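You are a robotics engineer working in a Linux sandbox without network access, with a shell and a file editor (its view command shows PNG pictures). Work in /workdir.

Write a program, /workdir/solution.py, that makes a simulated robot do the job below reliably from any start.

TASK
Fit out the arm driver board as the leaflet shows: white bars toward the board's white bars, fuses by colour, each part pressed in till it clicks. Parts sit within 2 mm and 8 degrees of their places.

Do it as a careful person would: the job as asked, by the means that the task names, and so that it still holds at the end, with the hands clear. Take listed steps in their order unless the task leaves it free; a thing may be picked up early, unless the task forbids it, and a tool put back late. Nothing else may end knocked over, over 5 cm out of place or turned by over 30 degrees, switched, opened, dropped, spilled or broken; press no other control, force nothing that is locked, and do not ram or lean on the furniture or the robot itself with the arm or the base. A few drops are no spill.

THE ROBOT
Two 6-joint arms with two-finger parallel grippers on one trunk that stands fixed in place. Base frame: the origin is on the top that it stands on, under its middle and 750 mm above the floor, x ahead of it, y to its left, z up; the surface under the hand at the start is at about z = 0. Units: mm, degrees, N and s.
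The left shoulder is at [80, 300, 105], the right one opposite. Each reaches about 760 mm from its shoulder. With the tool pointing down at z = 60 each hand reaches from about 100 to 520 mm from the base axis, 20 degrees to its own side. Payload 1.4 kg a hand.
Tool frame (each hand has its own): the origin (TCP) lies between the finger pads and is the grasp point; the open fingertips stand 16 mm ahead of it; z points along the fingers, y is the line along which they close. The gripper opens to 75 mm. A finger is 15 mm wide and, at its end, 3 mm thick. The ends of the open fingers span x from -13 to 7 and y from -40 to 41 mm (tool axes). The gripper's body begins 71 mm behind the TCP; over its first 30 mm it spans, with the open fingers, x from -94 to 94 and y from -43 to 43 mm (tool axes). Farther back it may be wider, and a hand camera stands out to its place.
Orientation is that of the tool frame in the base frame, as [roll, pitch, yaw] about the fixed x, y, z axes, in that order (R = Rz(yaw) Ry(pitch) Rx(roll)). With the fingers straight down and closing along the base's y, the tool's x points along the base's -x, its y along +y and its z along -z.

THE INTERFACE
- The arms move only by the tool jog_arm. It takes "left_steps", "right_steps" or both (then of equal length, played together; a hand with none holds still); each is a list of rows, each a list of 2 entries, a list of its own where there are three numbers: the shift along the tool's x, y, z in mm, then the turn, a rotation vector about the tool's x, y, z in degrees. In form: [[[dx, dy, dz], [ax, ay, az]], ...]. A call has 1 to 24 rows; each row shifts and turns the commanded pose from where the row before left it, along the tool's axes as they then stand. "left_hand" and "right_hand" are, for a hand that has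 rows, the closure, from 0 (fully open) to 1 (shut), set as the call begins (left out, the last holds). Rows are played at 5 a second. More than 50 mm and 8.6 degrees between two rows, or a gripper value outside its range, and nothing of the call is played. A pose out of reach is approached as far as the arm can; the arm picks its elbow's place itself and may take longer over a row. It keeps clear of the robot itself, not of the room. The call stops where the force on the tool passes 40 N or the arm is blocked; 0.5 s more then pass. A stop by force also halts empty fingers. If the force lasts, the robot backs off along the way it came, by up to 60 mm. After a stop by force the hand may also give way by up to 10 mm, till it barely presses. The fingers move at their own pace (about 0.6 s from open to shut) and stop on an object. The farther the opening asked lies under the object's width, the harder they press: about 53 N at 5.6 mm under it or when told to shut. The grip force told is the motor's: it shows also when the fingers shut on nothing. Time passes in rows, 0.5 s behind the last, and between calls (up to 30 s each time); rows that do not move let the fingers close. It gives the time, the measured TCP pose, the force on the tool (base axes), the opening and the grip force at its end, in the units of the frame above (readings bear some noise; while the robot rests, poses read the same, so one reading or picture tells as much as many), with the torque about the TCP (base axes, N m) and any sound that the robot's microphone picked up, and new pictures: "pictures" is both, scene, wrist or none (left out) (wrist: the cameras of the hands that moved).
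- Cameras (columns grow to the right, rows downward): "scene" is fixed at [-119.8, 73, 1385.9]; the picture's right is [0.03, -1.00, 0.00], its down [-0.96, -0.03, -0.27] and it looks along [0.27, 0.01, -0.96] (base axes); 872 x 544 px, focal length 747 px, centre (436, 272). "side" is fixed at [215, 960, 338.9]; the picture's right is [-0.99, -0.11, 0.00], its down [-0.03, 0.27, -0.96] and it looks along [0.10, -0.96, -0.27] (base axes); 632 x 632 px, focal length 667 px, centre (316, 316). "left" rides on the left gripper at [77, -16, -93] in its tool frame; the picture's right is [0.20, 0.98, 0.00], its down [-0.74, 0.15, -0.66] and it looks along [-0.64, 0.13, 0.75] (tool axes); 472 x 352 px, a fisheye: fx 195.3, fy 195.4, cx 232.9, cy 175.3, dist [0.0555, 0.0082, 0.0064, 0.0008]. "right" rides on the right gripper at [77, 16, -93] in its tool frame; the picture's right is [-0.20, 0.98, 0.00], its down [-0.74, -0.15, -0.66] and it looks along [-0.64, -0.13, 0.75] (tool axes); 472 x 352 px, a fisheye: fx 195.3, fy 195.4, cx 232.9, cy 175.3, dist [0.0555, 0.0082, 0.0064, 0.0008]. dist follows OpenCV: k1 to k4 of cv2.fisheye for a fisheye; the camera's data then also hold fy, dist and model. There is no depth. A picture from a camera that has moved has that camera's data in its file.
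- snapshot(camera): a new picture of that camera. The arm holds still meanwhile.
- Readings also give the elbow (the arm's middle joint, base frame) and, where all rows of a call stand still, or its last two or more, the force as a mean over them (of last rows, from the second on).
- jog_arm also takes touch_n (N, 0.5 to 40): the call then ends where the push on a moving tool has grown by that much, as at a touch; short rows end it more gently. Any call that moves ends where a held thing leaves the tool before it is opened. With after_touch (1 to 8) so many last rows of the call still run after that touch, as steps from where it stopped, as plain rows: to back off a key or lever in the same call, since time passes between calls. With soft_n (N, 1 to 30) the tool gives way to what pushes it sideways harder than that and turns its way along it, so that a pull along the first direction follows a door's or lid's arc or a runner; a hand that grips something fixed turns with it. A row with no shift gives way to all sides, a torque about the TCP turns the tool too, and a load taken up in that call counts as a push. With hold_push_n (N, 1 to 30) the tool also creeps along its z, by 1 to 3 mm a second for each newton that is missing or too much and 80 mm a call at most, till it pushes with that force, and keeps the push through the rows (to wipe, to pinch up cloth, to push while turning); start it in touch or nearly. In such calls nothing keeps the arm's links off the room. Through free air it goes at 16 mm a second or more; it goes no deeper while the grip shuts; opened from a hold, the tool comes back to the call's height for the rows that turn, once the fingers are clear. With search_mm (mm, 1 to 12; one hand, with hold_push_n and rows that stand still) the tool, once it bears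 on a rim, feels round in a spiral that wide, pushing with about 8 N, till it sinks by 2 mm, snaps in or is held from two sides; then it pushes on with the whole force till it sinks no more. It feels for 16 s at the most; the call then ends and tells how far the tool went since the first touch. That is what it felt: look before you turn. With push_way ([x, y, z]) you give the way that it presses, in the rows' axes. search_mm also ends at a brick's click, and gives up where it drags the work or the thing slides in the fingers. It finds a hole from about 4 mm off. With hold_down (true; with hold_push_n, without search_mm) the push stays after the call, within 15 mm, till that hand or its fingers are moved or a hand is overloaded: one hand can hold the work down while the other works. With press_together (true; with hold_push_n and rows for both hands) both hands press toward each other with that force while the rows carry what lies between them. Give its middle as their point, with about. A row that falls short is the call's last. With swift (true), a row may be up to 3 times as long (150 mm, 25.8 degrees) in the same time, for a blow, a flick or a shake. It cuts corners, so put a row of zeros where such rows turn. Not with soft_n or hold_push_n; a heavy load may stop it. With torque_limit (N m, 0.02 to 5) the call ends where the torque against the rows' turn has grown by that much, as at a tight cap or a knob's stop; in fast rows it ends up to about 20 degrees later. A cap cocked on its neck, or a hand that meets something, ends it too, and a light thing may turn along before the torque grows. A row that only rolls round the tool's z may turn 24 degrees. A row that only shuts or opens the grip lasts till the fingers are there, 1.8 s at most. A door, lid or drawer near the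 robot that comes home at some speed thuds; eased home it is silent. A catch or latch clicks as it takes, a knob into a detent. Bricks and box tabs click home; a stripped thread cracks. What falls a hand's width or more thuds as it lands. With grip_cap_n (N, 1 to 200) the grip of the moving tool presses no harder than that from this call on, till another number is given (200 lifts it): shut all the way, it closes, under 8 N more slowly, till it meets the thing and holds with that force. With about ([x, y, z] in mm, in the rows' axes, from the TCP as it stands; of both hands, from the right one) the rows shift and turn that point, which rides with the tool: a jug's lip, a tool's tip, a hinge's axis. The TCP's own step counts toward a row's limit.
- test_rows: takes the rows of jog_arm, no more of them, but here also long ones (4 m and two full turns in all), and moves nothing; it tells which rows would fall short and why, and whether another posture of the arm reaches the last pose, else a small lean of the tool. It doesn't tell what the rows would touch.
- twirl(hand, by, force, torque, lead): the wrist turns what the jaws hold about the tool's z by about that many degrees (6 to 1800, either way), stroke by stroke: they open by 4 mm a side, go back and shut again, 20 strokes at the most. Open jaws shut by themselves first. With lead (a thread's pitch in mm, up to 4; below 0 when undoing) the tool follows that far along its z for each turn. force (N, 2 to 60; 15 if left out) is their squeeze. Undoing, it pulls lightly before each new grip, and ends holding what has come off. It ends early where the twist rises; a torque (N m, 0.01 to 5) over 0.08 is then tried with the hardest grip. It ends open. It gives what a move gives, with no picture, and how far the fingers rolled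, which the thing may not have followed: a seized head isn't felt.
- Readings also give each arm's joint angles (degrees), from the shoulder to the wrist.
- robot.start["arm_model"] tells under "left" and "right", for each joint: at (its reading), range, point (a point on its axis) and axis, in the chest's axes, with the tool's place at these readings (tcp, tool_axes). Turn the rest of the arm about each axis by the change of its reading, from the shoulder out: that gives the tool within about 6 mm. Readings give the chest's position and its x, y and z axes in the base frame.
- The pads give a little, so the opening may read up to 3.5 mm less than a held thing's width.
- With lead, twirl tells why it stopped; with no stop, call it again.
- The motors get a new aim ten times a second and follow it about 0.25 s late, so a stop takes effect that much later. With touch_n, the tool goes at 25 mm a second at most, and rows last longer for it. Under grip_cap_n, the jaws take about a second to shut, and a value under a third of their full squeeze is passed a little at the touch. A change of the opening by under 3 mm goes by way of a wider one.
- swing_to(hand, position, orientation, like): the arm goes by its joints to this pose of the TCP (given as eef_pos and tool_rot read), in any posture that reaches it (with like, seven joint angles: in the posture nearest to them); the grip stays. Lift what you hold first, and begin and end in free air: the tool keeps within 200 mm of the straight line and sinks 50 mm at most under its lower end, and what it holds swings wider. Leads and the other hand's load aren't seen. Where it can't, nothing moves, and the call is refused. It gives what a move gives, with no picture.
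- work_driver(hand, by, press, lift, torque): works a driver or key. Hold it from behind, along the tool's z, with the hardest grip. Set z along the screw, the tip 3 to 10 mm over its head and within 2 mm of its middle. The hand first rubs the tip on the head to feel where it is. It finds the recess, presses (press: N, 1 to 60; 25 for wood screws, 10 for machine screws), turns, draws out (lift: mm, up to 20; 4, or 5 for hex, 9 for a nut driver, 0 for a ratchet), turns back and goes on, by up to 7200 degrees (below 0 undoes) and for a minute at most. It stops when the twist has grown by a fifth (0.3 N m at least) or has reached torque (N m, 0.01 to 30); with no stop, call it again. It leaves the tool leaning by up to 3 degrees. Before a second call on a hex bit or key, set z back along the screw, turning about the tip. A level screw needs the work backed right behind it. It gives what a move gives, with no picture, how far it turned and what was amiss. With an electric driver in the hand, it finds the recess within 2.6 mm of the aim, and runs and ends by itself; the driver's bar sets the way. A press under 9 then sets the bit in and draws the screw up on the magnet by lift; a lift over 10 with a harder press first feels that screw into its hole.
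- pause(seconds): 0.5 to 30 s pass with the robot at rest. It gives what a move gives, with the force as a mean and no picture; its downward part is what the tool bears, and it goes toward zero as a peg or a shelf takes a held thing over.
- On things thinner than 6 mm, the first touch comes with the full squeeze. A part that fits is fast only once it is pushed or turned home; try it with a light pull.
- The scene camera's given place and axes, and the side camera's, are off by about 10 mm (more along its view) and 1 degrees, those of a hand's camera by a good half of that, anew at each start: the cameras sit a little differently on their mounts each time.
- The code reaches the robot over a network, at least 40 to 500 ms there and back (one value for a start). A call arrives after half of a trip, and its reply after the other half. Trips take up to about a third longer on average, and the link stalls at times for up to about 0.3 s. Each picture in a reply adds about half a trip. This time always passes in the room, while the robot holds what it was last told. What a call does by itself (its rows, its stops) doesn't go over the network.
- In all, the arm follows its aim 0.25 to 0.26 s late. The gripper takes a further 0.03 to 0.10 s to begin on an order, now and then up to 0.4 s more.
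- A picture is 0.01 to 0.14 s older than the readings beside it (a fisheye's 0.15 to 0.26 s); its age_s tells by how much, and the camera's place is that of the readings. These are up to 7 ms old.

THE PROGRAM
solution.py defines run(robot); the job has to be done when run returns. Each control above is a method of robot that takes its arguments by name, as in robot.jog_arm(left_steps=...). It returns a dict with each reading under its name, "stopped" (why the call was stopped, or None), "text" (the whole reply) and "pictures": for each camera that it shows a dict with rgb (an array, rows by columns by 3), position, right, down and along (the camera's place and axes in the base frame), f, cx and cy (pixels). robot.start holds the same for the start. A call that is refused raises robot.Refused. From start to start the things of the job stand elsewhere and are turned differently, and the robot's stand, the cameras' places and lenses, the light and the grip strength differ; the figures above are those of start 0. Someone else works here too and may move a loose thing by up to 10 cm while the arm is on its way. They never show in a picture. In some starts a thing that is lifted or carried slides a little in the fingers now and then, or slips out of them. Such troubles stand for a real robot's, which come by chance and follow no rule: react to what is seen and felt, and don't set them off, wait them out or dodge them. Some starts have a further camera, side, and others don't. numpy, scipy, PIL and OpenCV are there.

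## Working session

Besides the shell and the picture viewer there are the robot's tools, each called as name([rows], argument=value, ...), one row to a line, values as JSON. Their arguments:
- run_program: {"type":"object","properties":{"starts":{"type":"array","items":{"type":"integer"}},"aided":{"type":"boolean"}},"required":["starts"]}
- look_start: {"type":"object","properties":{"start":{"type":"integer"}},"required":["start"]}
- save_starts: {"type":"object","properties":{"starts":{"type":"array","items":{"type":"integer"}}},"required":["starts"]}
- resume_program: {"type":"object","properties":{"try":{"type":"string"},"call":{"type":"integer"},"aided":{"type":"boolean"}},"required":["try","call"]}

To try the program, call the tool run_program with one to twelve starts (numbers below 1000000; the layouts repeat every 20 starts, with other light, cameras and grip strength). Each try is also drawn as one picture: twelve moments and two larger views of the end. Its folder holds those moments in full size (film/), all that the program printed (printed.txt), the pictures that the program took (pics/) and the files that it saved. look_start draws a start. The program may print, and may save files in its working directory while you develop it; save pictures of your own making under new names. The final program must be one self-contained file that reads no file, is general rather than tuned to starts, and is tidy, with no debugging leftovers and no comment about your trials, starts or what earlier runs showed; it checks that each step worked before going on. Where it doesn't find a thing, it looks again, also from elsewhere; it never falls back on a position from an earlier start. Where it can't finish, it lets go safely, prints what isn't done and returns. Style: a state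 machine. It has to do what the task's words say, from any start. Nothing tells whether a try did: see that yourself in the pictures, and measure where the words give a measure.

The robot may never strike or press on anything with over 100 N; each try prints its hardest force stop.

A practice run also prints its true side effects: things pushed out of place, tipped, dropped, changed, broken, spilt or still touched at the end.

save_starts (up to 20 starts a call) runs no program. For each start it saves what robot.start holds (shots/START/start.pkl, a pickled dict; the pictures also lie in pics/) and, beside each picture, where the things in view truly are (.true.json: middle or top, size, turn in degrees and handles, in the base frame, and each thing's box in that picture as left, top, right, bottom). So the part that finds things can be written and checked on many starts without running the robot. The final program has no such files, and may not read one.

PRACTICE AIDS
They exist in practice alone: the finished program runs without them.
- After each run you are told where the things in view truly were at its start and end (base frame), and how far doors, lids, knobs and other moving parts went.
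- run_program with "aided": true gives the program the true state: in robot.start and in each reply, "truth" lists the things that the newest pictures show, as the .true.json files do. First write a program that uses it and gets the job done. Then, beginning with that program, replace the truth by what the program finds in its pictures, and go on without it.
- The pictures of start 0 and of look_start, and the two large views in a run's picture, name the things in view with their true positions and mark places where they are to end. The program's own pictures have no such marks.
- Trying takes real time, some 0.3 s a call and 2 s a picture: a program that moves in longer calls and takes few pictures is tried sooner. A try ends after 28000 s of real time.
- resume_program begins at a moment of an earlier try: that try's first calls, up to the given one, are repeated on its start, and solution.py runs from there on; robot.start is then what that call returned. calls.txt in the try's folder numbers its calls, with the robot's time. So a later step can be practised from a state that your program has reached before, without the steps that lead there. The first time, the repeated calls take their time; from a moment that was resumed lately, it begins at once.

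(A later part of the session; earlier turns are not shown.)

run_program(starts=[80,81,82,83,84,85,86,87,88,89], aided=false)

```text
start 80: the program ran to its end; ended at 1330 s after 432 calls; force stops 0; side effects: none; picture: runs/037_start80/film.png
truly, at the start (base frame, mm): arm driver board middle [333.0, 114.0, 13.0], turned 14.0 degrees; purple driver module middle [167.0, 403.0, 14.0], turned 77.0 degrees; purple driver module middle [536.0, 371.0, 14.0], turned 12.0 degrees; purple driver module middle [389.0, 256.0, 19.0], turned -28.0 degrees; purple driver module middle [329.0, 274.0, 18.0], turned -4.0 degrees; black processor module middle [486.0, 98.0, 8.0], turned -82.0 degrees; blue display module middle [480.0, 425.0, 12.0], turned -136.0 degrees; orange relay middle [464.0, -214.0, 21.0], turned 90.0 degrees; green terminal plug middle [379.0, -69.0, 16.0], turned -9.0 degrees; orange relay middle [167.0, -188.0, 17.0], turned 105.0 degrees; green terminal plug middle [242.0, -157.0, 16.0], turned -126.0 degrees; red fuse middle [232.0, -121.0, 6.0], turned -131.0 degrees; blue fuse middle [235.0, -298.0, 6.0], turned -1.0 degrees; yellow fuse middle [314.0, -67.0, 6.0], turned 132.0 degrees; modules tray middle [360.0, 375.0, 21.0], turned -90.0 degrees; fuses and relays tray middle [360.0, -175.0, 21.0], turned -90.0 degrees
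truly, at the end (base frame, mm): arm driver board middle [333.0, 114.0, 13.0], turned 14.0 degrees; purple driver module middle [260.0, 138.0, 32.0], turned 14.0 degrees; purple driver module middle [345.0, 159.0, 32.0], turned 14.0 degrees; purple driver module middle [388.0, 169.0, 32.0], turned 14.0 degrees; purple driver module middle [303.0, 149.0, 31.0], turned 13.0 degrees; black processor module middle [280.0, 95.0, 25.0], turned 14.0 degrees; blue display module middle [338.0, 109.0, 25.0], turned 13.0 degrees; orange relay middle [411.0, 126.0, 34.0], turned 14.0 degrees; green terminal plug middle [370.0, 73.0, 28.0], turned 15.0 degrees; orange relay middle [376.0, 118.0, 34.0], turned 13.0 degrees; green terminal plug middle [409.0, 83.0, 28.0], turned 14.0 degrees; red fuse middle [274.0, 50.0, 28.0], turned -166.0 degrees; blue fuse middle [304.0, 57.0, 28.0], turned 14.0 degrees; yellow fuse middle [333.0, 64.0, 28.0], turned 14.0 degrees; red plug middle [250.0, -448.0, 10.0], turned -180.0 degrees; blue plug middle [212.0, -449.0, 9.0], turned -180.0 degrees
processor: it seems to have moved
processor: it is not where it was
red fuse: it did not click
yellow fuse: it seems to have moved
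yellow fuse: it has to be held otherwise
relay: it cannot be taken where it lies
relay: it did not click
All parts are fitted.

start 81: the program ran to its end; ended at 4229 s after 1406 calls; force stops 0; side effects: none; picture: runs/037_start81/film.png
truly, at the start (base frame, mm): arm driver board middle [308.0, 91.0, 13.0], turned -90.0 degrees; purple driver module middle [129.0, 189.0, 14.0], turned -67.0 degrees; purple driver module middle [386.0, 259.0, 16.0], turned 107.0 degrees; purple driver module middle [474.0, 160.0, 14.0], turned -93.0 degrees; purple driver module middle [194.0, 191.0, 14.0], turned -97.0 degrees; black processor module middle [372.0, 510.0, 13.0], turned -116.0 degrees; blue display module middle [219.0, 436.0, 12.0], turned -21.0 degrees; orange relay middle [487.0, -129.0, 21.0], turned -5.0 degrees; green terminal plug middle [423.0, 96.0, 12.0], turned -137.0 degrees; orange relay middle [406.0, -68.0, 21.0], turned -11.0 degrees; green terminal plug middle [561.0, -216.0, 12.0], turned 91.0 degrees; red fuse middle [229.0, -186.0, 6.0], turned -43.0 degrees; blue fuse middle [229.0, -276.0, 6.0], turned -76.0 degrees; yellow fuse middle [181.0, -150.0, 2.0], turned -128.0 degrees; modules tray middle [333.0, 399.0, 21.0], turned -90.0 degrees; fuses and relays tray middle [360.0, -175.0, 21.0], turned -90.0 degrees
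truly, at the end (base frame, mm): arm driver board middle [308.0, 91.0, 13.0], turned -90.0 degrees; purple driver module middle [350.0, 157.0, 32.0], turned -89.0 degrees; purple driver module middle [349.0, 25.0, 32.0], turned -90.0 degrees; purple driver module middle [349.0, 69.0, 31.0], turned -89.0 degrees; purple driver module middle [350.0, 113.0, 32.0], turned -90.0 degrees; black processor module middle [302.0, 147.0, 26.0], turned -90.0 degrees; blue display module middle [302.0, 88.0, 25.0], turned -90.0 degrees; orange relay middle [493.0, -150.0, 12.0], turned 14.0 degrees; green terminal plug middle [260.0, 65.0, 28.0], turned -89.0 degrees; orange relay middle [302.0, 48.0, 36.0], turned -91.0 degrees; green terminal plug middle [260.0, 25.0, 28.0], turned -88.0 degrees; red fuse middle [260.0, 163.0, 28.0], turned -90.0 degrees; blue fuse middle [260.0, 133.0, 28.0], turned -90.0 degrees; yellow fuse middle [260.0, 103.0, 28.0], turned -90.0 degrees; red plug middle [250.0, -448.0, 10.0], turned -180.0 degrees; blue plug middle [212.0, -449.0, 9.0], turned -180.0 degrees
driver: it did not click
driver: it did not click
driver: it did not click
driver: it did not click
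red fuse: it is not where it was
red fuse: the fingers did not get to their place
blue fuse: it seems to have moved
blue fuse: it is not where it was
blue fuse: pick: out of reach
blue fuse: hover: out of reach
blue fuse: hover: out of reach
blue fuse: hover: out of reach
blue fuse: pick: out of reach
blue fuse: pick: out of reach
yellow fuse: it cannot be taken where it lies
yellow fuse: drag: no way to get at it
yellow fuse: it cannot be taken where it lies
yellow fuse: drag: no way to get at it
yellow fuse: it cannot be taken where it lies
yellow fuse: drag: no way to get at it
blue fuse: pick: out of reach
blue fuse: pick: out of reach
blue fuse: pick: out of reach
blue fuse: pick: out of reach
blue fuse: it cannot be taken where it lies
blue fuse: pick: out of reach
blue fuse: the fingers did not get to their place
plug: it did not click
relay: it did not click
relay: the fingers did not get to their place
relay: the fingers did not get to their place
relay: the fingers did not get to their place
relay: the fingers did not get to their place
relay: it cannot be taken where it lies
relay: the fingers did not get to their place
relay: the fingers did not get to their place
relay: the fingers did not get to their place
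relay: it is not where it was
relay: it is not where it was
relay: it cannot be taken where it lies
relay: it cannot be taken where it lies
relay: it cannot be taken where it lies
relay: it cannot be taken where it lies
relay: it cannot be taken where it lies
relay: it cannot be taken where it lies
relay: it cannot be taken where it lies
relay: it seems to have moved
relay: it cannot be taken where it lies
relay: it cannot be taken where it lies
relay: it cannot be taken where it lies
relay: it cannot be taken where it lies
relay: it cannot be taken where it lies
relay: it cannot be taken where it lies
relay: it cannot be taken where it lies
relay: it cannot be taken where it lies
relay: it cannot be taken where it lies
relay: it cannot be taken where it lies
relay: it cannot be taken where it lies
relay: it cannot be taken where it lies
relay: it cannot be taken where it lies
relay: it cannot be taken where it lies
relay: it cannot be taken where it lies
relay: it cannot be taken where it lies
relay: it is not in its seat
Not fitted: relay, relay

start 82: the program ran to its end; ended at 1574 s after 556 calls; force stops 0; side effects: none; picture: runs/037_start82/film.png
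truly, at the start (base frame, mm): arm driver board middle [313.0, -55.0, 13.0], turned -100.0 degrees; purple driver module middle [337.0, 58.0, 12.0], turned -91.0 degrees; purple driver module middle [180.0, -68.0, 14.0], turned -137.0 degrees; purple driver module middle [311.0, 299.0, 18.0], turned -180.0 degrees; purple driver module middle [260.0, 193.0, 19.0], turned 169.0 degrees; black processor module middle [476.0, 144.0, 12.0], turned -119.0 degrees; blue display module middle [422.0, 348.0, 13.0], turned -17.0 degrees; orange relay middle [480.0, -14.0, 17.0], turned 120.0 degrees; green terminal plug middle [444.0, -206.0, 16.0], turned -13.0 degrees; orange relay middle [191.0, -355.0, 17.0], turned 115.0 degrees; green terminal plug middle [326.0, -397.0, 16.0], turned -90.0 degrees; red fuse middle [235.0, -342.0, 6.0], turned 83.0 degrees; blue fuse middle [217.0, -427.0, 11.0], turned 90.0 degrees; yellow fuse middle [185.0, -250.0, 2.0], turned 38.0 degrees; fuses and relays tray middle [360.0, -325.0, 21.0], turned -90.0 degrees; modules tray middle [360.0, 225.0, 21.0], turned -90.0 degrees
truly, at the end (base frame, mm): arm driver board middle [313.0, -56.0, 13.0], turned -100.0 degrees; purple driver module middle [357.0, -41.0, 32.0], turned -99.0 degrees; purple driver module middle [350.0, -84.0, 32.0], turned -99.0 degrees; purple driver module middle [343.0, -128.0, 32.0], turned -100.0 degrees; purple driver module middle [365.0, 2.0, 32.0], turned -99.0 degrees; black processor module middle [316.0, 0.0, 25.0], turned -100.0 degrees; blue display module middle [307.0, -57.0, 25.0], turned -100.0 degrees; orange relay middle [294.0, -131.0, 34.0], turned -99.0 degrees; green terminal plug middle [254.0, -112.0, 28.0], turned -99.0 degrees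; orange relay middle [300.0, -97.0, 34.0], turned -99.0 degrees; green terminal plug middle [261.0, -73.0, 28.0], turned -102.0 degrees; red fuse middle [278.0, 24.0, 28.0], turned 80.0 degrees; blue fuse middle [273.0, -6.0, 28.0], turned -100.0 degrees; yellow fuse middle [268.0, -36.0, 28.0], turned 80.0 degrees; blue t-shirt middle [311.0, 522.0, 28.0], its own corners (two of the hem, then the upper outer ends) [[252.0, 470.0, 2.0], [290.0, 558.0, 1.0], [369.0, 458.0, 1.0], [327.0, 475.0, 37.0]], the middle of its top edge [335.0, 485.0, 29.0], 22% lying open; red plug middle [250.0, -598.0, 10.0], turned -180.0 degrees
blue fuse: the fingers stopped at 0.0 mm, not at 18.4 mm
blue fuse: no way to its seat as it is held
blue fuse: the fingers did not get to their place
plug: it has to be held otherwise
plug: it did not click
relay: the board or the part has shifted
All parts are fitted.

start 83: the program ran to its end; ended at 1544 s after 517 calls; force stops 0; side effects: none; picture: runs/037_start83/film.png
truly, at the start (base frame, mm): arm driver board middle [366.0, -63.0, 13.0], turned -19.0 degrees; purple driver module middle [228.0, 151.0, 18.0], turned 48.0 degrees; purple driver module middle [106.0, -58.0, 14.0], turned 18.0 degrees; purple driver module middle [568.0, 214.0, 14.0], turned 55.0 degrees; purple driver module middle [383.0, 353.0, 18.0], turned -127.0 degrees; black processor module middle [332.0, 112.0, 11.0], turned -5.0 degrees; blue display module middle [197.0, 68.0, 8.0], turned 173.0 degrees; orange relay middle [343.0, -355.0, 21.0], turned 2.0 degrees; green terminal plug middle [181.0, -255.0, 12.0], turned 28.0 degrees; orange relay middle [325.0, -468.0, 21.0], turned -163.0 degrees; green terminal plug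 middle [285.0, -195.0, 16.0], turned -64.0 degrees; red fuse middle [347.0, -460.0, 6.0], turned -59.0 degrees; blue fuse middle [173.0, -369.0, 2.0], turned 43.0 degrees; yellow fuse middle [239.0, -458.0, 6.0], turned 118.0 degrees; modules tray middle [338.0, 253.0, 21.0], turned -85.0 degrees; blue plug middle [212.0, -599.0, 9.0], turned -180.0 degrees
truly, at the end (base frame, mm): arm driver board middle [366.0, -63.0, 13.0], turned -19.0 degrees; purple driver module middle [401.0, -31.0, 32.0], turned -18.0 degrees; purple driver module middle [317.0, -2.0, 31.0], turned -18.0 degrees; purple driver module middle [442.0, -45.0, 32.0], turned -18.0 degrees; purple driver module middle [359.0, -16.0, 32.0], turned -18.0 degrees; black processor module middle [311.0, -50.0, 26.0], turned -19.0 degrees; blue display module middle [367.0, -69.0, 25.0], turned -20.0 degrees; orange relay middle [405.0, -82.0, 34.0], turned -19.0 degrees; green terminal plug middle [375.0, -116.0, 28.0], turned -20.0 degrees; orange relay middle [438.0, -94.0, 34.0], turned -19.0 degrees; green terminal plug middle [413.0, -130.0, 28.0], turned -20.0 degrees; red fuse middle [282.0, -84.0, 28.0], turned -19.0 degrees; blue fuse middle [310.0, -94.0, 28.0], turned 161.0 degrees; yellow fuse middle [339.0, -104.0, 28.0], turned 161.0 degrees; blue t-shirt middle [311.0, 522.0, 28.0], its own corners (two of the hem, then the upper outer ends) [[252.0, 470.0, 2.0], [290.0, 558.0, 1.0], [369.0, 458.0, 1.0], [327.0, 475.0, 37.0]], the middle of its top edge [335.0, 485.0, 29.0], 22% lying open; red plug middle [250.0, -598.0, 10.0], turned -180.0 degrees
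red fuse: it seems to have moved
red fuse: the fingers did not get to their place
red fuse: it did not click
yellow fuse: the fingers did not get to their place
plug: the board or the part has shifted
All parts are fitted.

start 84: the program ran to its end; ended at 1469 s after 488 calls; force stops 0; side effects: none; picture: runs/037_start84/film.png
truly, at the start (base frame, mm): arm driver board middle [320.0, -200.0, 13.0], turned -90.0 degrees; purple driver module middle [351.0, 53.0, 18.0], turned 28.0 degrees; purple driver module middle [291.0, 50.0, 18.0], turned 106.0 degrees; purple driver module middle [325.0, 144.0, 18.0], turned -168.0 degrees; purple driver module middle [236.0, -44.0, 19.0], turned 148.0 degrees; black processor module middle [165.0, 57.0, 8.0], turned -29.0 degrees; blue display module middle [470.0, 178.0, 12.0], turned 17.0 degrees; orange relay middle [431.0, -591.0, 21.0], turned -127.0 degrees; green terminal plug middle [285.0, -566.0, 16.0], turned -98.0 degrees; orange relay middle [429.0, -132.0, 17.0], turned 80.0 degrees; green terminal plug middle [470.0, -391.0, 16.0], turned -135.0 degrees; red fuse middle [229.0, -427.0, 6.0], turned 147.0 degrees; blue fuse middle [159.0, -479.0, 2.0], turned -66.0 degrees; yellow fuse middle [180.0, -315.0, 2.0], turned 82.0 degrees; blue t-shirt middle [311.0, 372.0, 28.0], its own corners (two of the hem, then the upper outer ends) [[252.0, 320.0, 2.0], [290.0, 408.0, 1.0], [369.0, 308.0, 1.0], [327.0, 325.0, 37.0]], the middle of its top edge [335.0, 335.0, 29.0], 22% lying open; fuses and relays tray middle [360.0, -475.0, 21.0], turned -90.0 degrees
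truly, at the end (base frame, mm): arm driver board middle [320.0, -200.0, 13.0], turned -90.0 degrees; purple driver module middle [361.0, -134.0, 32.0], turned -91.0 degrees; purple driver module middle [361.0, -222.0, 31.0], turned -89.0 degrees; purple driver module middle [361.0, -178.0, 31.0], turned -90.0 degrees; purple driver module middle [361.0, -266.0, 31.0], turned -90.0 degrees; black processor module middle [314.0, -144.0, 25.0], turned -89.0 degrees; blue display module middle [314.0, -203.0, 25.0], turned -89.0 degrees; orange relay middle [314.0, -243.0, 34.0], turned -89.0 degrees; green terminal plug middle [272.0, -266.0, 28.0], turned -91.0 degrees; orange relay middle [314.0, -278.0, 34.0], turned -91.0 degrees; green terminal plug middle [272.0, -226.0, 28.0], turned -90.0 degrees; red fuse middle [272.0, -128.0, 28.0], turned -90.0 degrees; blue fuse middle [272.0, -158.0, 28.0], turned -90.0 degrees; yellow fuse middle [272.0, -188.0, 28.0], turned -90.0 degrees; blue t-shirt middle [311.0, 372.0, 28.0], its own corners (two of the hem, then the upper outer ends) [[252.0, 320.0, 2.0], [290.0, 408.0, 1.0], [369.0, 308.0, 1.0], [327.0, 325.0, 37.0]], the middle of its top edge [335.0, 335.0, 29.0], 22% lying open; fuses and relays tray middle [359.0, -475.0, 21.0], turned -90.0 degrees
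driver: it seems to have moved
driver: it is not where it was
red fuse: the fingers did not get to their place
All parts are fitted.

start 85: the program ran to its end; ended at 1712 s after 560 calls; force stops 0; side effects: none; picture: runs/037_start85/film.png
truly, at the start (base frame, mm): arm driver board middle [254.0, 49.0, 13.0], turned -10.0 degrees; purple driver module middle [434.0, 216.0, 18.0], turned -46.0 degrees; purple driver module middle [231.0, 295.0, 18.0], turned -16.0 degrees; purple driver module middle [287.0, 304.0, 18.0], turned 90.0 degrees; purple driver module middle [379.0, 420.0, 18.0], turned 10.0 degrees; black processor module middle [269.0, 401.0, 12.0], turned -104.0 degrees; blue display module middle [493.0, 309.0, 8.0], turned 24.0 degrees; orange relay middle [122.0, -165.0, 17.0], turned -124.0 degrees; green terminal plug middle [102.0, -39.0, 12.0], turned -138.0 degrees; orange relay middle [394.0, -117.0, 21.0], turned 163.0 degrees; green terminal plug middle [424.0, -272.0, 16.0], turned -8.0 degrees; red fuse middle [206.0, -288.0, 6.0], turned 91.0 degrees; blue fuse middle [208.0, -352.0, 6.0], turned -180.0 degrees; yellow fuse middle [241.0, -170.0, 6.0], turned -55.0 degrees; modules tray middle [310.0, 325.0, 21.0], turned -90.0 degrees; fuses and relays tray middle [310.0, -225.0, 21.0], turned -90.0 degrees
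truly, at the end (base frame, mm): arm driver board middle [254.0, 49.0, 13.0], turned -10.0 degrees; purple driver module middle [325.0, 78.0, 31.0], turned -10.0 degrees; purple driver module middle [239.0, 93.0, 31.0], turned -9.0 degrees; purple driver module middle [282.0, 85.0, 31.0], turned -10.0 degrees; purple driver module middle [195.0, 100.0, 32.0], turned -9.0 degrees; black processor module middle [197.0, 52.0, 25.0], turned -9.0 degrees; blue display module middle [255.0, 42.0, 25.0], turned -10.0 degrees; orange relay middle [295.0, 36.0, 34.0], turned -11.0 degrees; green terminal plug middle [271.0, -3.0, 28.0], turned -10.0 degrees; orange relay middle [330.0, 30.0, 34.0], turned -10.0 degrees; green terminal plug middle [311.0, -10.0, 28.0], turned -7.0 degrees; red fuse middle [174.0, 13.0, 28.0], turned 170.0 degrees; blue fuse middle [204.0, 8.0, 28.0], turned 170.0 degrees; yellow fuse middle [234.0, 3.0, 28.0], turned -10.0 degrees; red plug middle [244.0, -498.0, 10.0], turned 180.0 degrees; green plug middle [282.0, -497.0, 11.0], turned 180.0 degrees
processor: it did not click
driver: it did not click
driver: it has to be held otherwise
driver: it did not click
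red fuse: the fingers stopped at 0.0 mm, not at 18.4 mm
red fuse: it is not where it was
yellow fuse: the fingers did not get to their place
plug: it did not click
relay: it did not click
relay: it did not click
All parts are fitted.

start 86: the program ran to its end; ended at 1607 s after 598 calls; force stops 0; side effects: none; picture: runs/037_start86/film.png
truly, at the start (base frame, mm): arm driver board middle [320.0, -50.0, 13.0], turned -90.0 degrees; purple driver module middle [187.0, 256.0, 14.0], turned -156.0 degrees; purple driver module middle [468.0, 14.0, 14.0], turned -63.0 degrees; purple driver module middle [152.0, -80.0, 14.0], turned 76.0 degrees; purple driver module middle [412.0, 305.0, 18.0], turned 74.0 degrees; black processor module middle [171.0, 182.0, 8.0], turned 39.0 degrees; blue display module middle [301.0, 152.0, 13.0], turned -138.0 degrees; orange relay middle [487.0, -41.0, 17.0], turned -75.0 degrees; green terminal plug middle [410.0, -268.0, 17.0], turned 6.0 degrees; orange relay middle [365.0, -432.0, 21.0], turned -136.0 degrees; green terminal plug middle [306.0, -388.0, 16.0], turned 67.0 degrees; red fuse middle [177.0, -291.0, 2.0], turned -81.0 degrees; blue fuse middle [255.0, -346.0, 6.0], turned 61.0 degrees; yellow fuse middle [184.0, -154.0, 2.0], turned 45.0 degrees; fuses and relays tray middle [360.0, -325.0, 21.0], turned -90.0 degrees; modules tray middle [360.0, 225.0, 21.0], turned -90.0 degrees
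truly, at the end (base frame, mm): arm driver board middle [320.0, -50.0, 13.0], turned -90.0 degrees; purple driver module middle [361.0, -28.0, 31.0], turned -90.0 degrees; purple driver module middle [361.0, 18.0, 34.0], turned -90.0 degrees; purple driver module middle [361.0, -116.0, 31.0], turned -90.0 degrees; purple driver module middle [361.0, -72.0, 31.0], turned -90.0 degrees; black processor module middle [314.0, 6.0, 25.0], turned -91.0 degrees; blue display module middle [314.0, -53.0, 25.0], turned -89.0 degrees; orange relay middle [314.0, -128.0, 34.0], turned -91.0 degrees; green terminal plug middle [272.0, -116.0, 28.0], turned -91.0 degrees; orange relay middle [314.0, -93.0, 34.0], turned -89.0 degrees; green terminal plug middle [272.0, -76.0, 28.0], turned -89.0 degrees; red fuse middle [272.0, 22.0, 28.0], turned -90.0 degrees; blue fuse middle [272.0, -8.0, 28.0], turned -90.0 degrees; yellow fuse middle [272.0, -38.0, 28.0], turned 90.0 degrees; blue t-shirt middle [311.0, 522.0, 28.0], its own corners (two of the hem, then the upper outer ends) [[252.0, 470.0, 2.0], [290.0, 558.0, 1.0], [369.0, 458.0, 1.0], [327.0, 475.0, 37.0]], the middle of its top edge [335.0, 485.0, 29.0], 22% lying open; red plug middle [250.0, -598.0, 10.0], turned -180.0 degrees
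driver: it did not click
driver: the fingers did not get to their place
driver: the fingers did not get to their place
driver: the fingers did not get to their place
red fuse: locate: out of reach
red fuse: it has slid in the fingers
red fuse: the fingers did not get to their place
red fuse: the fingers did not get to their place
red fuse: it did not click
blue fuse: hover: out of reach
blue fuse: it has slid in the fingers
blue fuse: the fingers stopped at 0.0 mm, not at 4.5 mm
blue fuse: the fingers did not get to their place
blue fuse: the fingers did not get to their place
blue fuse: the fingers did not get to their place
blue fuse: it cannot go on as it is held
plug: the board or the part has shifted
All parts are fitted.

start 87: the program ran to its end; ended at 1996 s after 617 calls; force stops 0; side effects: none; picture: runs/037_start87/film.png
truly, at the start (base frame, mm): arm driver board middle [328.0, -250.0, 13.0], turned -77.0 degrees; purple driver module middle [287.0, -84.0, 19.0], turned 15.0 degrees; purple driver module middle [427.0, 7.0, 18.0], turned -2.0 degrees; purple driver module middle [372.0, 97.0, 18.0], turned -153.0 degrees; purple driver module middle [164.0, -253.0, 14.0], turned -171.0 degrees; black processor module middle [125.0, -169.0, 8.0], turned 131.0 degrees; blue display module middle [291.0, 136.0, 12.0], turned -32.0 degrees; orange relay middle [345.0, -530.0, 21.0], turned -74.0 degrees; green terminal plug middle [277.0, -413.0, 16.0], turned -46.0 degrees; orange relay middle [125.0, -570.0, 17.0], turned 104.0 degrees; green terminal plug middle [261.0, -544.0, 16.0], turned -36.0 degrees; red fuse middle [200.0, -483.0, 6.0], turned 10.0 degrees; blue fuse middle [277.0, -583.0, 6.0], turned -132.0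 degrees; yellow fuse middle [199.0, -411.0, 6.0], turned 167.0 degrees; blue t-shirt middle [261.0, 322.0, 28.0], its own corners (two of the hem, then the upper outer ends) [[202.0, 270.0, 2.0], [240.0, 358.0, 1.0], [319.0, 258.0, 1.0], [277.0, 275.0, 37.0]], the middle of its top edge [285.0, 285.0, 29.0], 22% lying open; driver board leaflet middle [567.0, -236.0, 133.0], turned -90.0 degrees
truly, at the end (base frame, mm): arm driver board middle [328.0, -251.0, 13.0], turned -77.0 degrees; purple driver module middle [373.0, -263.0, 32.0], turned -77.0 degrees; purple driver module middle [383.0, -306.0, 32.0], turned -76.0 degrees; purple driver module middle [353.0, -177.0, 31.0], turned -77.0 degrees; purple driver module middle [363.0, -220.0, 32.0], turned -77.0 degrees; black processor module middle [309.0, -197.0, 25.0], turned -77.0 degrees; blue display module middle [323.0, -255.0, 25.0], turned -77.0 degrees; orange relay middle [332.0, -294.0, 34.0], turned -76.0 degrees; green terminal plug middle [296.0, -326.0, 28.0], turned -76.0 degrees; orange relay middle [340.0, -329.0, 35.0], turned -76.0 degrees; green terminal plug middle [287.0, -287.0, 28.0], turned -75.0 degrees; red fuse middle [265.0, -192.0, 28.0], turned -77.0 degrees; blue fuse middle [271.0, -220.0, 28.0], turned -77.0 degrees; yellow fuse middle [278.0, -250.0, 28.0], turned 103.0 degrees; fuses and relays tray middle [312.0, -522.0, 21.0], turned -90.0 degrees; blue t-shirt middle [261.0, 322.0, 28.0], its own corners (two of the hem, then the upper outer ends) [[202.0, 270.0, 2.0], [240.0, 358.0, 1.0], [319.0, 258.0, 1.0], [277.0, 275.0, 37.0]], the middle of its top edge [285.0, 285.0, 29.0], 22% lying open
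driver: it has to be held otherwise
driver: the board or the part has shifted
driver: it did not click
driver: it has to be held otherwise
driver: it did not click
red fuse: the fingers did not get to their place
blue fuse: the fingers did not get to their place
blue fuse: it did not click
blue fuse: it did not click
yellow fuse: the fingers did not get to their place
yellow fuse: the board or the part has shifted
yellow fuse: it has to be held otherwise
relay: the board or the part has shifted
relay: it did not click
relay: it is jammed in its socket
All parts are fitted.

start 88: the program ran to its end; ended at 1967 s after 653 calls; force stops 0; side effects: none; picture: runs/037_start88/film.png
truly, at the start (base frame, mm): arm driver board middle [320.0, -98.0, 13.0], turned -90.0 degrees; purple driver module middle [395.0, 85.0, 18.0], turned 94.0 degrees; purple driver module middle [175.0, 99.0, 14.0], turned 87.0 degrees; purple driver module middle [407.0, 149.0, 18.0], turned -129.0 degrees; purple driver module middle [162.0, 14.0, 14.0], turned -155.0 degrees; black processor module middle [304.0, 276.0, 12.0], turned -144.0 degrees; blue display module middle [451.0, -104.0, 8.0], turned 14.0 degrees; orange relay middle [419.0, -347.0, 21.0], turned 19.0 degrees; green terminal plug middle [181.0, -158.0, 12.0], turned -5.0 degrees; orange relay middle [315.0, -254.0, 21.0], turned 149.0 degrees; green terminal plug middle [490.0, -444.0, 16.0], turned -1.0 degrees; red fuse middle [304.0, -393.0, 6.0], turned 6.0 degrees; blue fuse middle [153.0, -449.0, 2.0], turned 139.0 degrees; yellow fuse middle [229.0, -364.0, 6.0], turned 81.0 degrees; fuses and relays tray middle [360.0, -375.0, 21.0], turned -90.0 degrees; modules tray middle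 [360.0, 175.0, 21.0], turned -90.0 degrees
truly, at the end (base frame, mm): arm driver board middle [320.0, -99.0, 13.0], turned -90.0 degrees; purple driver module middle [362.0, -120.0, 32.0], turned -89.0 degrees; purple driver module middle [362.0, -164.0, 33.0], turned -89.0 degrees; purple driver module middle [361.0, -76.0, 31.0], turned -89.0 degrees; purple driver module middle [360.0, -32.0, 32.0], turned -89.0 degrees; black processor module middle [313.0, -43.0, 26.0], turned -90.0 degrees; blue display module middle [314.0, -101.0, 25.0], turned -89.0 degrees; orange relay middle [314.0, -177.0, 34.0], turned -89.0 degrees; green terminal plug middle [272.0, -125.0, 28.0], turned -90.0 degrees; orange relay middle [314.0, -142.0, 34.0], turned -90.0 degrees; green terminal plug middle [272.0, -165.0, 28.0], turned -89.0 degrees; red fuse middle [271.0, -27.0, 28.0], turned -90.0 degrees; blue fuse middle [271.0, -56.0, 28.0], turned -90.0 degrees; yellow fuse middle [272.0, -87.0, 28.0], turned -90.0 degrees; blue t-shirt middle [311.0, 472.0, 28.0], its own corners (two of the hem, then the upper outer ends) [[252.0, 420.0, 2.0], [290.0, 508.0, 1.0], [369.0, 408.0, 1.0], [327.0, 425.0, 37.0]], the middle of its top edge [335.0, 435.0, 29.0], 22% lying open; fuses and relays tray middle [360.0, -366.0, 21.0], turned -90.0 degrees
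driver: it did not click
driver: it did not click
driver: it is jammed in its socket
driver: it did not click
driver: it is jammed in its socket
red fuse: the fingers did not get to their place
red fuse: it did not click
yellow fuse: it did not click
yellow fuse: it has to be held otherwise
plug: it has to be held otherwise
plug: it has to be held otherwise
plug: it has to be held otherwise
plug: it did not click
relay: the fingers did not get to their place
relay: the fingers did not get to their place
relay: it is not where it was
relay: insert: no free way
relay: none is in sight
All parts are fitted.

start 89: the program ran to its end; ended at 1675 s after 544 calls; force stops 0; side effects: none; picture: runs/037_start89/film.png
truly, at the start (base frame, mm): arm driver board middle [318.0, 4.0, 13.0], turned -96.0 degrees; purple driver module middle [315.0, 420.0, 18.0], turned 79.0 degrees; purple driver module middle [549.0, 245.0, 14.0], turned 71.0 degrees; purple driver module middle [472.0, 371.0, 18.0], turned 97.0 degrees; purple driver module middle [459.0, -61.0, 14.0], turned 134.0 degrees; black processor module middle [474.0, 7.0, 8.0], turned 125.0 degrees; blue display module middle [397.0, 180.0, 12.0], turned 74.0 degrees; orange relay middle [258.0, -425.0, 17.0], turned -6.0 degrees; green terminal plug middle [388.0, -388.0, 16.0], turned -122.0 degrees; orange relay middle [474.0, -256.0, 21.0], turned 164.0 degrees; green terminal plug middle [576.0, -285.0, 12.0], turned -48.0 degrees; red fuse middle [252.0, -339.0, 6.0], turned -17.0 degrees; blue fuse middle [184.0, -367.0, 2.0], turned -7.0 degrees; yellow fuse middle [223.0, -188.0, 6.0], turned -178.0 degrees; modules tray middle [345.0, 300.0, 21.0], turned -92.0 degrees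; fuses and relays tray middle [360.0, -275.0, 21.0], turned -90.0 degrees
truly, at the end (base frame, mm): arm driver board middle [318.0, 5.0, 13.0], turned -96.0 degrees; purple driver module middle [366.0, 66.0, 32.0], turned -96.0 degrees; purple driver module middle [353.0, -66.0, 32.0], turned -96.0 degrees; purple driver module middle [357.0, -22.0, 32.0], turned -95.0 degrees; purple driver module middle [361.0, 23.0, 32.0], turned -96.0 degrees; black processor module middle [318.0, 61.0, 25.0], turned -97.0 degrees; blue display module middle [312.0, 2.0, 25.0], turned -97.0 degrees; orange relay middle [304.0, -72.0, 34.0], turned -95.0 degrees; green terminal plug middle [263.0, -56.0, 28.0], turned -98.0 degrees; orange relay middle [308.0, -37.0, 34.0], turned -96.0 degrees; green terminal plug middle [268.0, -16.0, 28.0], turned -97.0 degrees; red fuse middle [278.0, 81.0, 28.0], turned 84.0 degrees; blue fuse middle [275.0, 51.0, 28.0], turned -96.0 degrees; yellow fuse middle [272.0, 22.0, 28.0], turned -96.0 degrees; red plug middle [250.0, -548.0, 10.0], turned -180.0 degrees; blue t-shirt middle [311.0, 572.0, 28.0], its own corners (two of the hem, then the upper outer ends) [[252.0, 520.0, 2.0], [290.0, 608.0, 1.0], [369.0, 508.0, 1.0], [327.0, 525.0, 37.0]], the middle of its top edge [335.0, 535.0, 29.0], 22% lying open
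processor: it did not click
driver: it did not click
driver: it did not click
yellow fuse: it is not where it was
yellow fuse: it is not where it was
yellow fuse: it is not where it was
yellow fuse: it is not where it was
yellow fuse: it is not where it was
plug: it has to be held otherwise
All parts are fitted.
```

```bash
cd /workdir; ls runs/037_start86/pics | grep png | awk -F_ '$1>=90 && $1<330' | sed 's/.png//; s/_left/L/; s/_right/R/' | tr '\n' ' '; echo; ls runs/037_start86/pics | grep png | tail -8 | tr '\n' ' '; sed -n '/def shows_fitted/,$p' src/h_world.py; sed -n 1,58p src/g_parts.py
```

```text
094L 097L 098R 101R 102R 103R 110R 113R 115R 116L 118R 119L 122R 124R 125L 129R 132R 133L 137L 139L 141R 149R 150R 153R 154L 156R 159R 160L 163L 164L 165L 166L 168L 176L 177L 178L 180L 190L 192L 196L 197L 199L 203R 220R 221R 222R 224L 233L 234L 236L 237R 240L 243L 244R 247L 248L 249L 259L 260L 262L 263L 271L 273L 277L 278R 281L 284L 285R 287R 288R 292R 295R 296R 297R 305R 306R 310R 311R 312R 313R 320R 322R 323R 325L 326L 
639_right.png 641_right.png 642_left.png 648_right.png 651_right.png 652_left.png 654_right.png 655_right.png     def shows_fitted(self, views, board, seat):
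        """Whether views show a seat's socket to be filled, with its part right down and the right way round."""
        kind, T, socket, rest = seat.kind, board @ seat.T, [], []
        views = [view for view in views if view.share_seen(apply(T, kind.corners)) > 0.4]
        if not views:
            return False
        for solid in moved(inv(seat.T), self.fitted_board(seat)):
            (socket if np.ptp(solid[1]) < 60 and np.linalg.norm(solid[1].mean(0)[:2]) < 12 else rest).append(solid)
        filled, empty = (fit(views, Model(solids), T, spread(0.6, 1), ((1, 5),), [(Model(rest), T)], 2, 0.3)
                         for solids in (socket + kind.solids, socket))
        right, reverse = (fit(views, kind.model, T @ turn, spread((0.6, 0.6, 3), 1), ((2, 3), (1, 6)),
                              [(Model(rest + socket), T)], 2, 0.3) for turn in (np.eye(4), flat_pose(0, 0, np.pi)))
        self.dev("seated", right, T) #DEV
        dprint("      reverse merit %.0f filled %.0f" % (reverse.merit, filled.merit - empty.merit)) #DEV
        reversed_ = kind.keyed and reverse.merit > right.merit + 100
        return filled.merit > empty.merit + 50 and (inv(T) @ right.T)[2, 3] < 3.3 and not reversed_

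    def near(self, point, reach):
        return [part for part in self.parts if np.linalg.norm((part.middle - point)[:2]) < reach]


def view_weight(view, points, terrain):
    """How sharply and how steeply a view shows a grid of points; zero where they are hidden."""
    rays = view.T[:3, 3] - points
    distance = np.linalg.norm(rays, axis=-1)
    shown = view.sample(points)[1] & terrain.in_sight(points, view.T[:3, 3])
    return shown * (view.focal[0] * rays[..., 2] / distance ** 2) ** 2


# ---------------------------------------------------------------------- parts

@dataclass
class Faces:
    """Two opposite faces of a part that the fingers can close on, along one of its axes."""
    axis: int
    width: float
    middle: tuple
    depths: tuple            # how far the fingertips may reach past the middle, the best first
    cost: float = 0.0
    leans: tuple = (0, 180)  # of the fingers, from coming straight down against `up`
    deepest: float = np.inf  # no point of the fingers gets farther than this under the middle
    up: tuple = (0, 0, 1)


@dataclass(eq=False)
class Grasp:
    """The tool's pose in a part's frame."""
    T: np.ndarray
    width: float
    cost: float = 0.0
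    slack: int = 0           # 1 once the part is held so, when less is asked of its margins


def grasps_on(faces):
    points, up = finger_points(faces.width), np.array(faces.up, float)
    for lean, turn, (rank, depth) in itertools.product(range(-165, 181, 15), (1, -1), enumerate(faces.depths)):
        closing = turn * np.eye(3)[faces.axis]
        R = np.c_[np.cross(up, closing), closing, -up] @ rot(1, lean * DEG)
        T = pose(R, faces.middle) @ shift(0.3 * depth, 0, depth - TIP)
        lift = max(((faces.middle - apply(T, points)) @ up).max() - faces.deepest, 0)
        if faces.leans[0] <= abs(lean) <= faces.leans[1] and lift < 3:
            yield Grasp(pose(p=lift * up) @ T, faces.width, faces.cost + 0.3 * rank + 0.1 * lift)


class Kind:
    """A kind of part: how it looks, how it can be held and where it goes on the board."""

    ANY_TURN = turns(sphere(60), 20)

    def __init__(self, step, name, solids, colours, faces, seats, socket_top, ups=((0, 0, 1),)):
        self.step, self.name, self.solids, self.colours, self.model = step, name, solids, colours, Model(solids)
        self.looks = Looks(solids, sorted({material.split(":")[0] for material, _ in solids}))
        self.centre, self.corners, self.radius = self.looks.centre, self.looks.corners, self.looks.radius
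        self.grasps = [grasp for pair in faces for grasp in grasps_on(pair)]
        self.seats, self.usual = [shift(*seat) for seat in seats], turns(ups[:1], 36)
        self.travel = socket_top - seats[0][2]
        self.keyed = any(material == "white" for material, _ in solids)
        self.ups, self.height = ups, np.ptp(self.corners @ ups[0])
        core = max(self.model.solids, key=lambda corners: np.prod(np.ptp(corners, axis=0)))
        self.core = core.mean(0)
        twins = [np.eye(3)] + [rot(axis, np.pi) for axis in range(3 if self.keyed else 2)]
        if abs(np.subtract(*np.ptp(core, axis=0)[::2])) < 3:
            twins += [rot(1, np.pi / 2) @ R for R in twins]
        self.twins = shift(*self.core) @ pose(np.array(twins)) @ shift(*-self.core)
```

```bash
cd /workdir; ls; wc -l src/*.py; ls runs | tail -12
```

```text
build.sh
dev
fin.py
mont.py
pics
runs
shots
solution.py
src
start0
tmp
use.sh
   161 src/a_geometry.py
   370 src/b_vision.py
   168 src/c_models.py
   417 src/d_arm.py
   221 src/e_room.py
   218 src/f_find.py
   115 src/g_parts.py
   250 src/h_world.py
   267 src/i_plan.py
   698 src/j_job.py
  2885 total
035_start32
036_start32
037_start80
037_start81
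037_start82
037_start83
037_start84
037_start85
037_start86
037_start87
037_start88
037_start89
```

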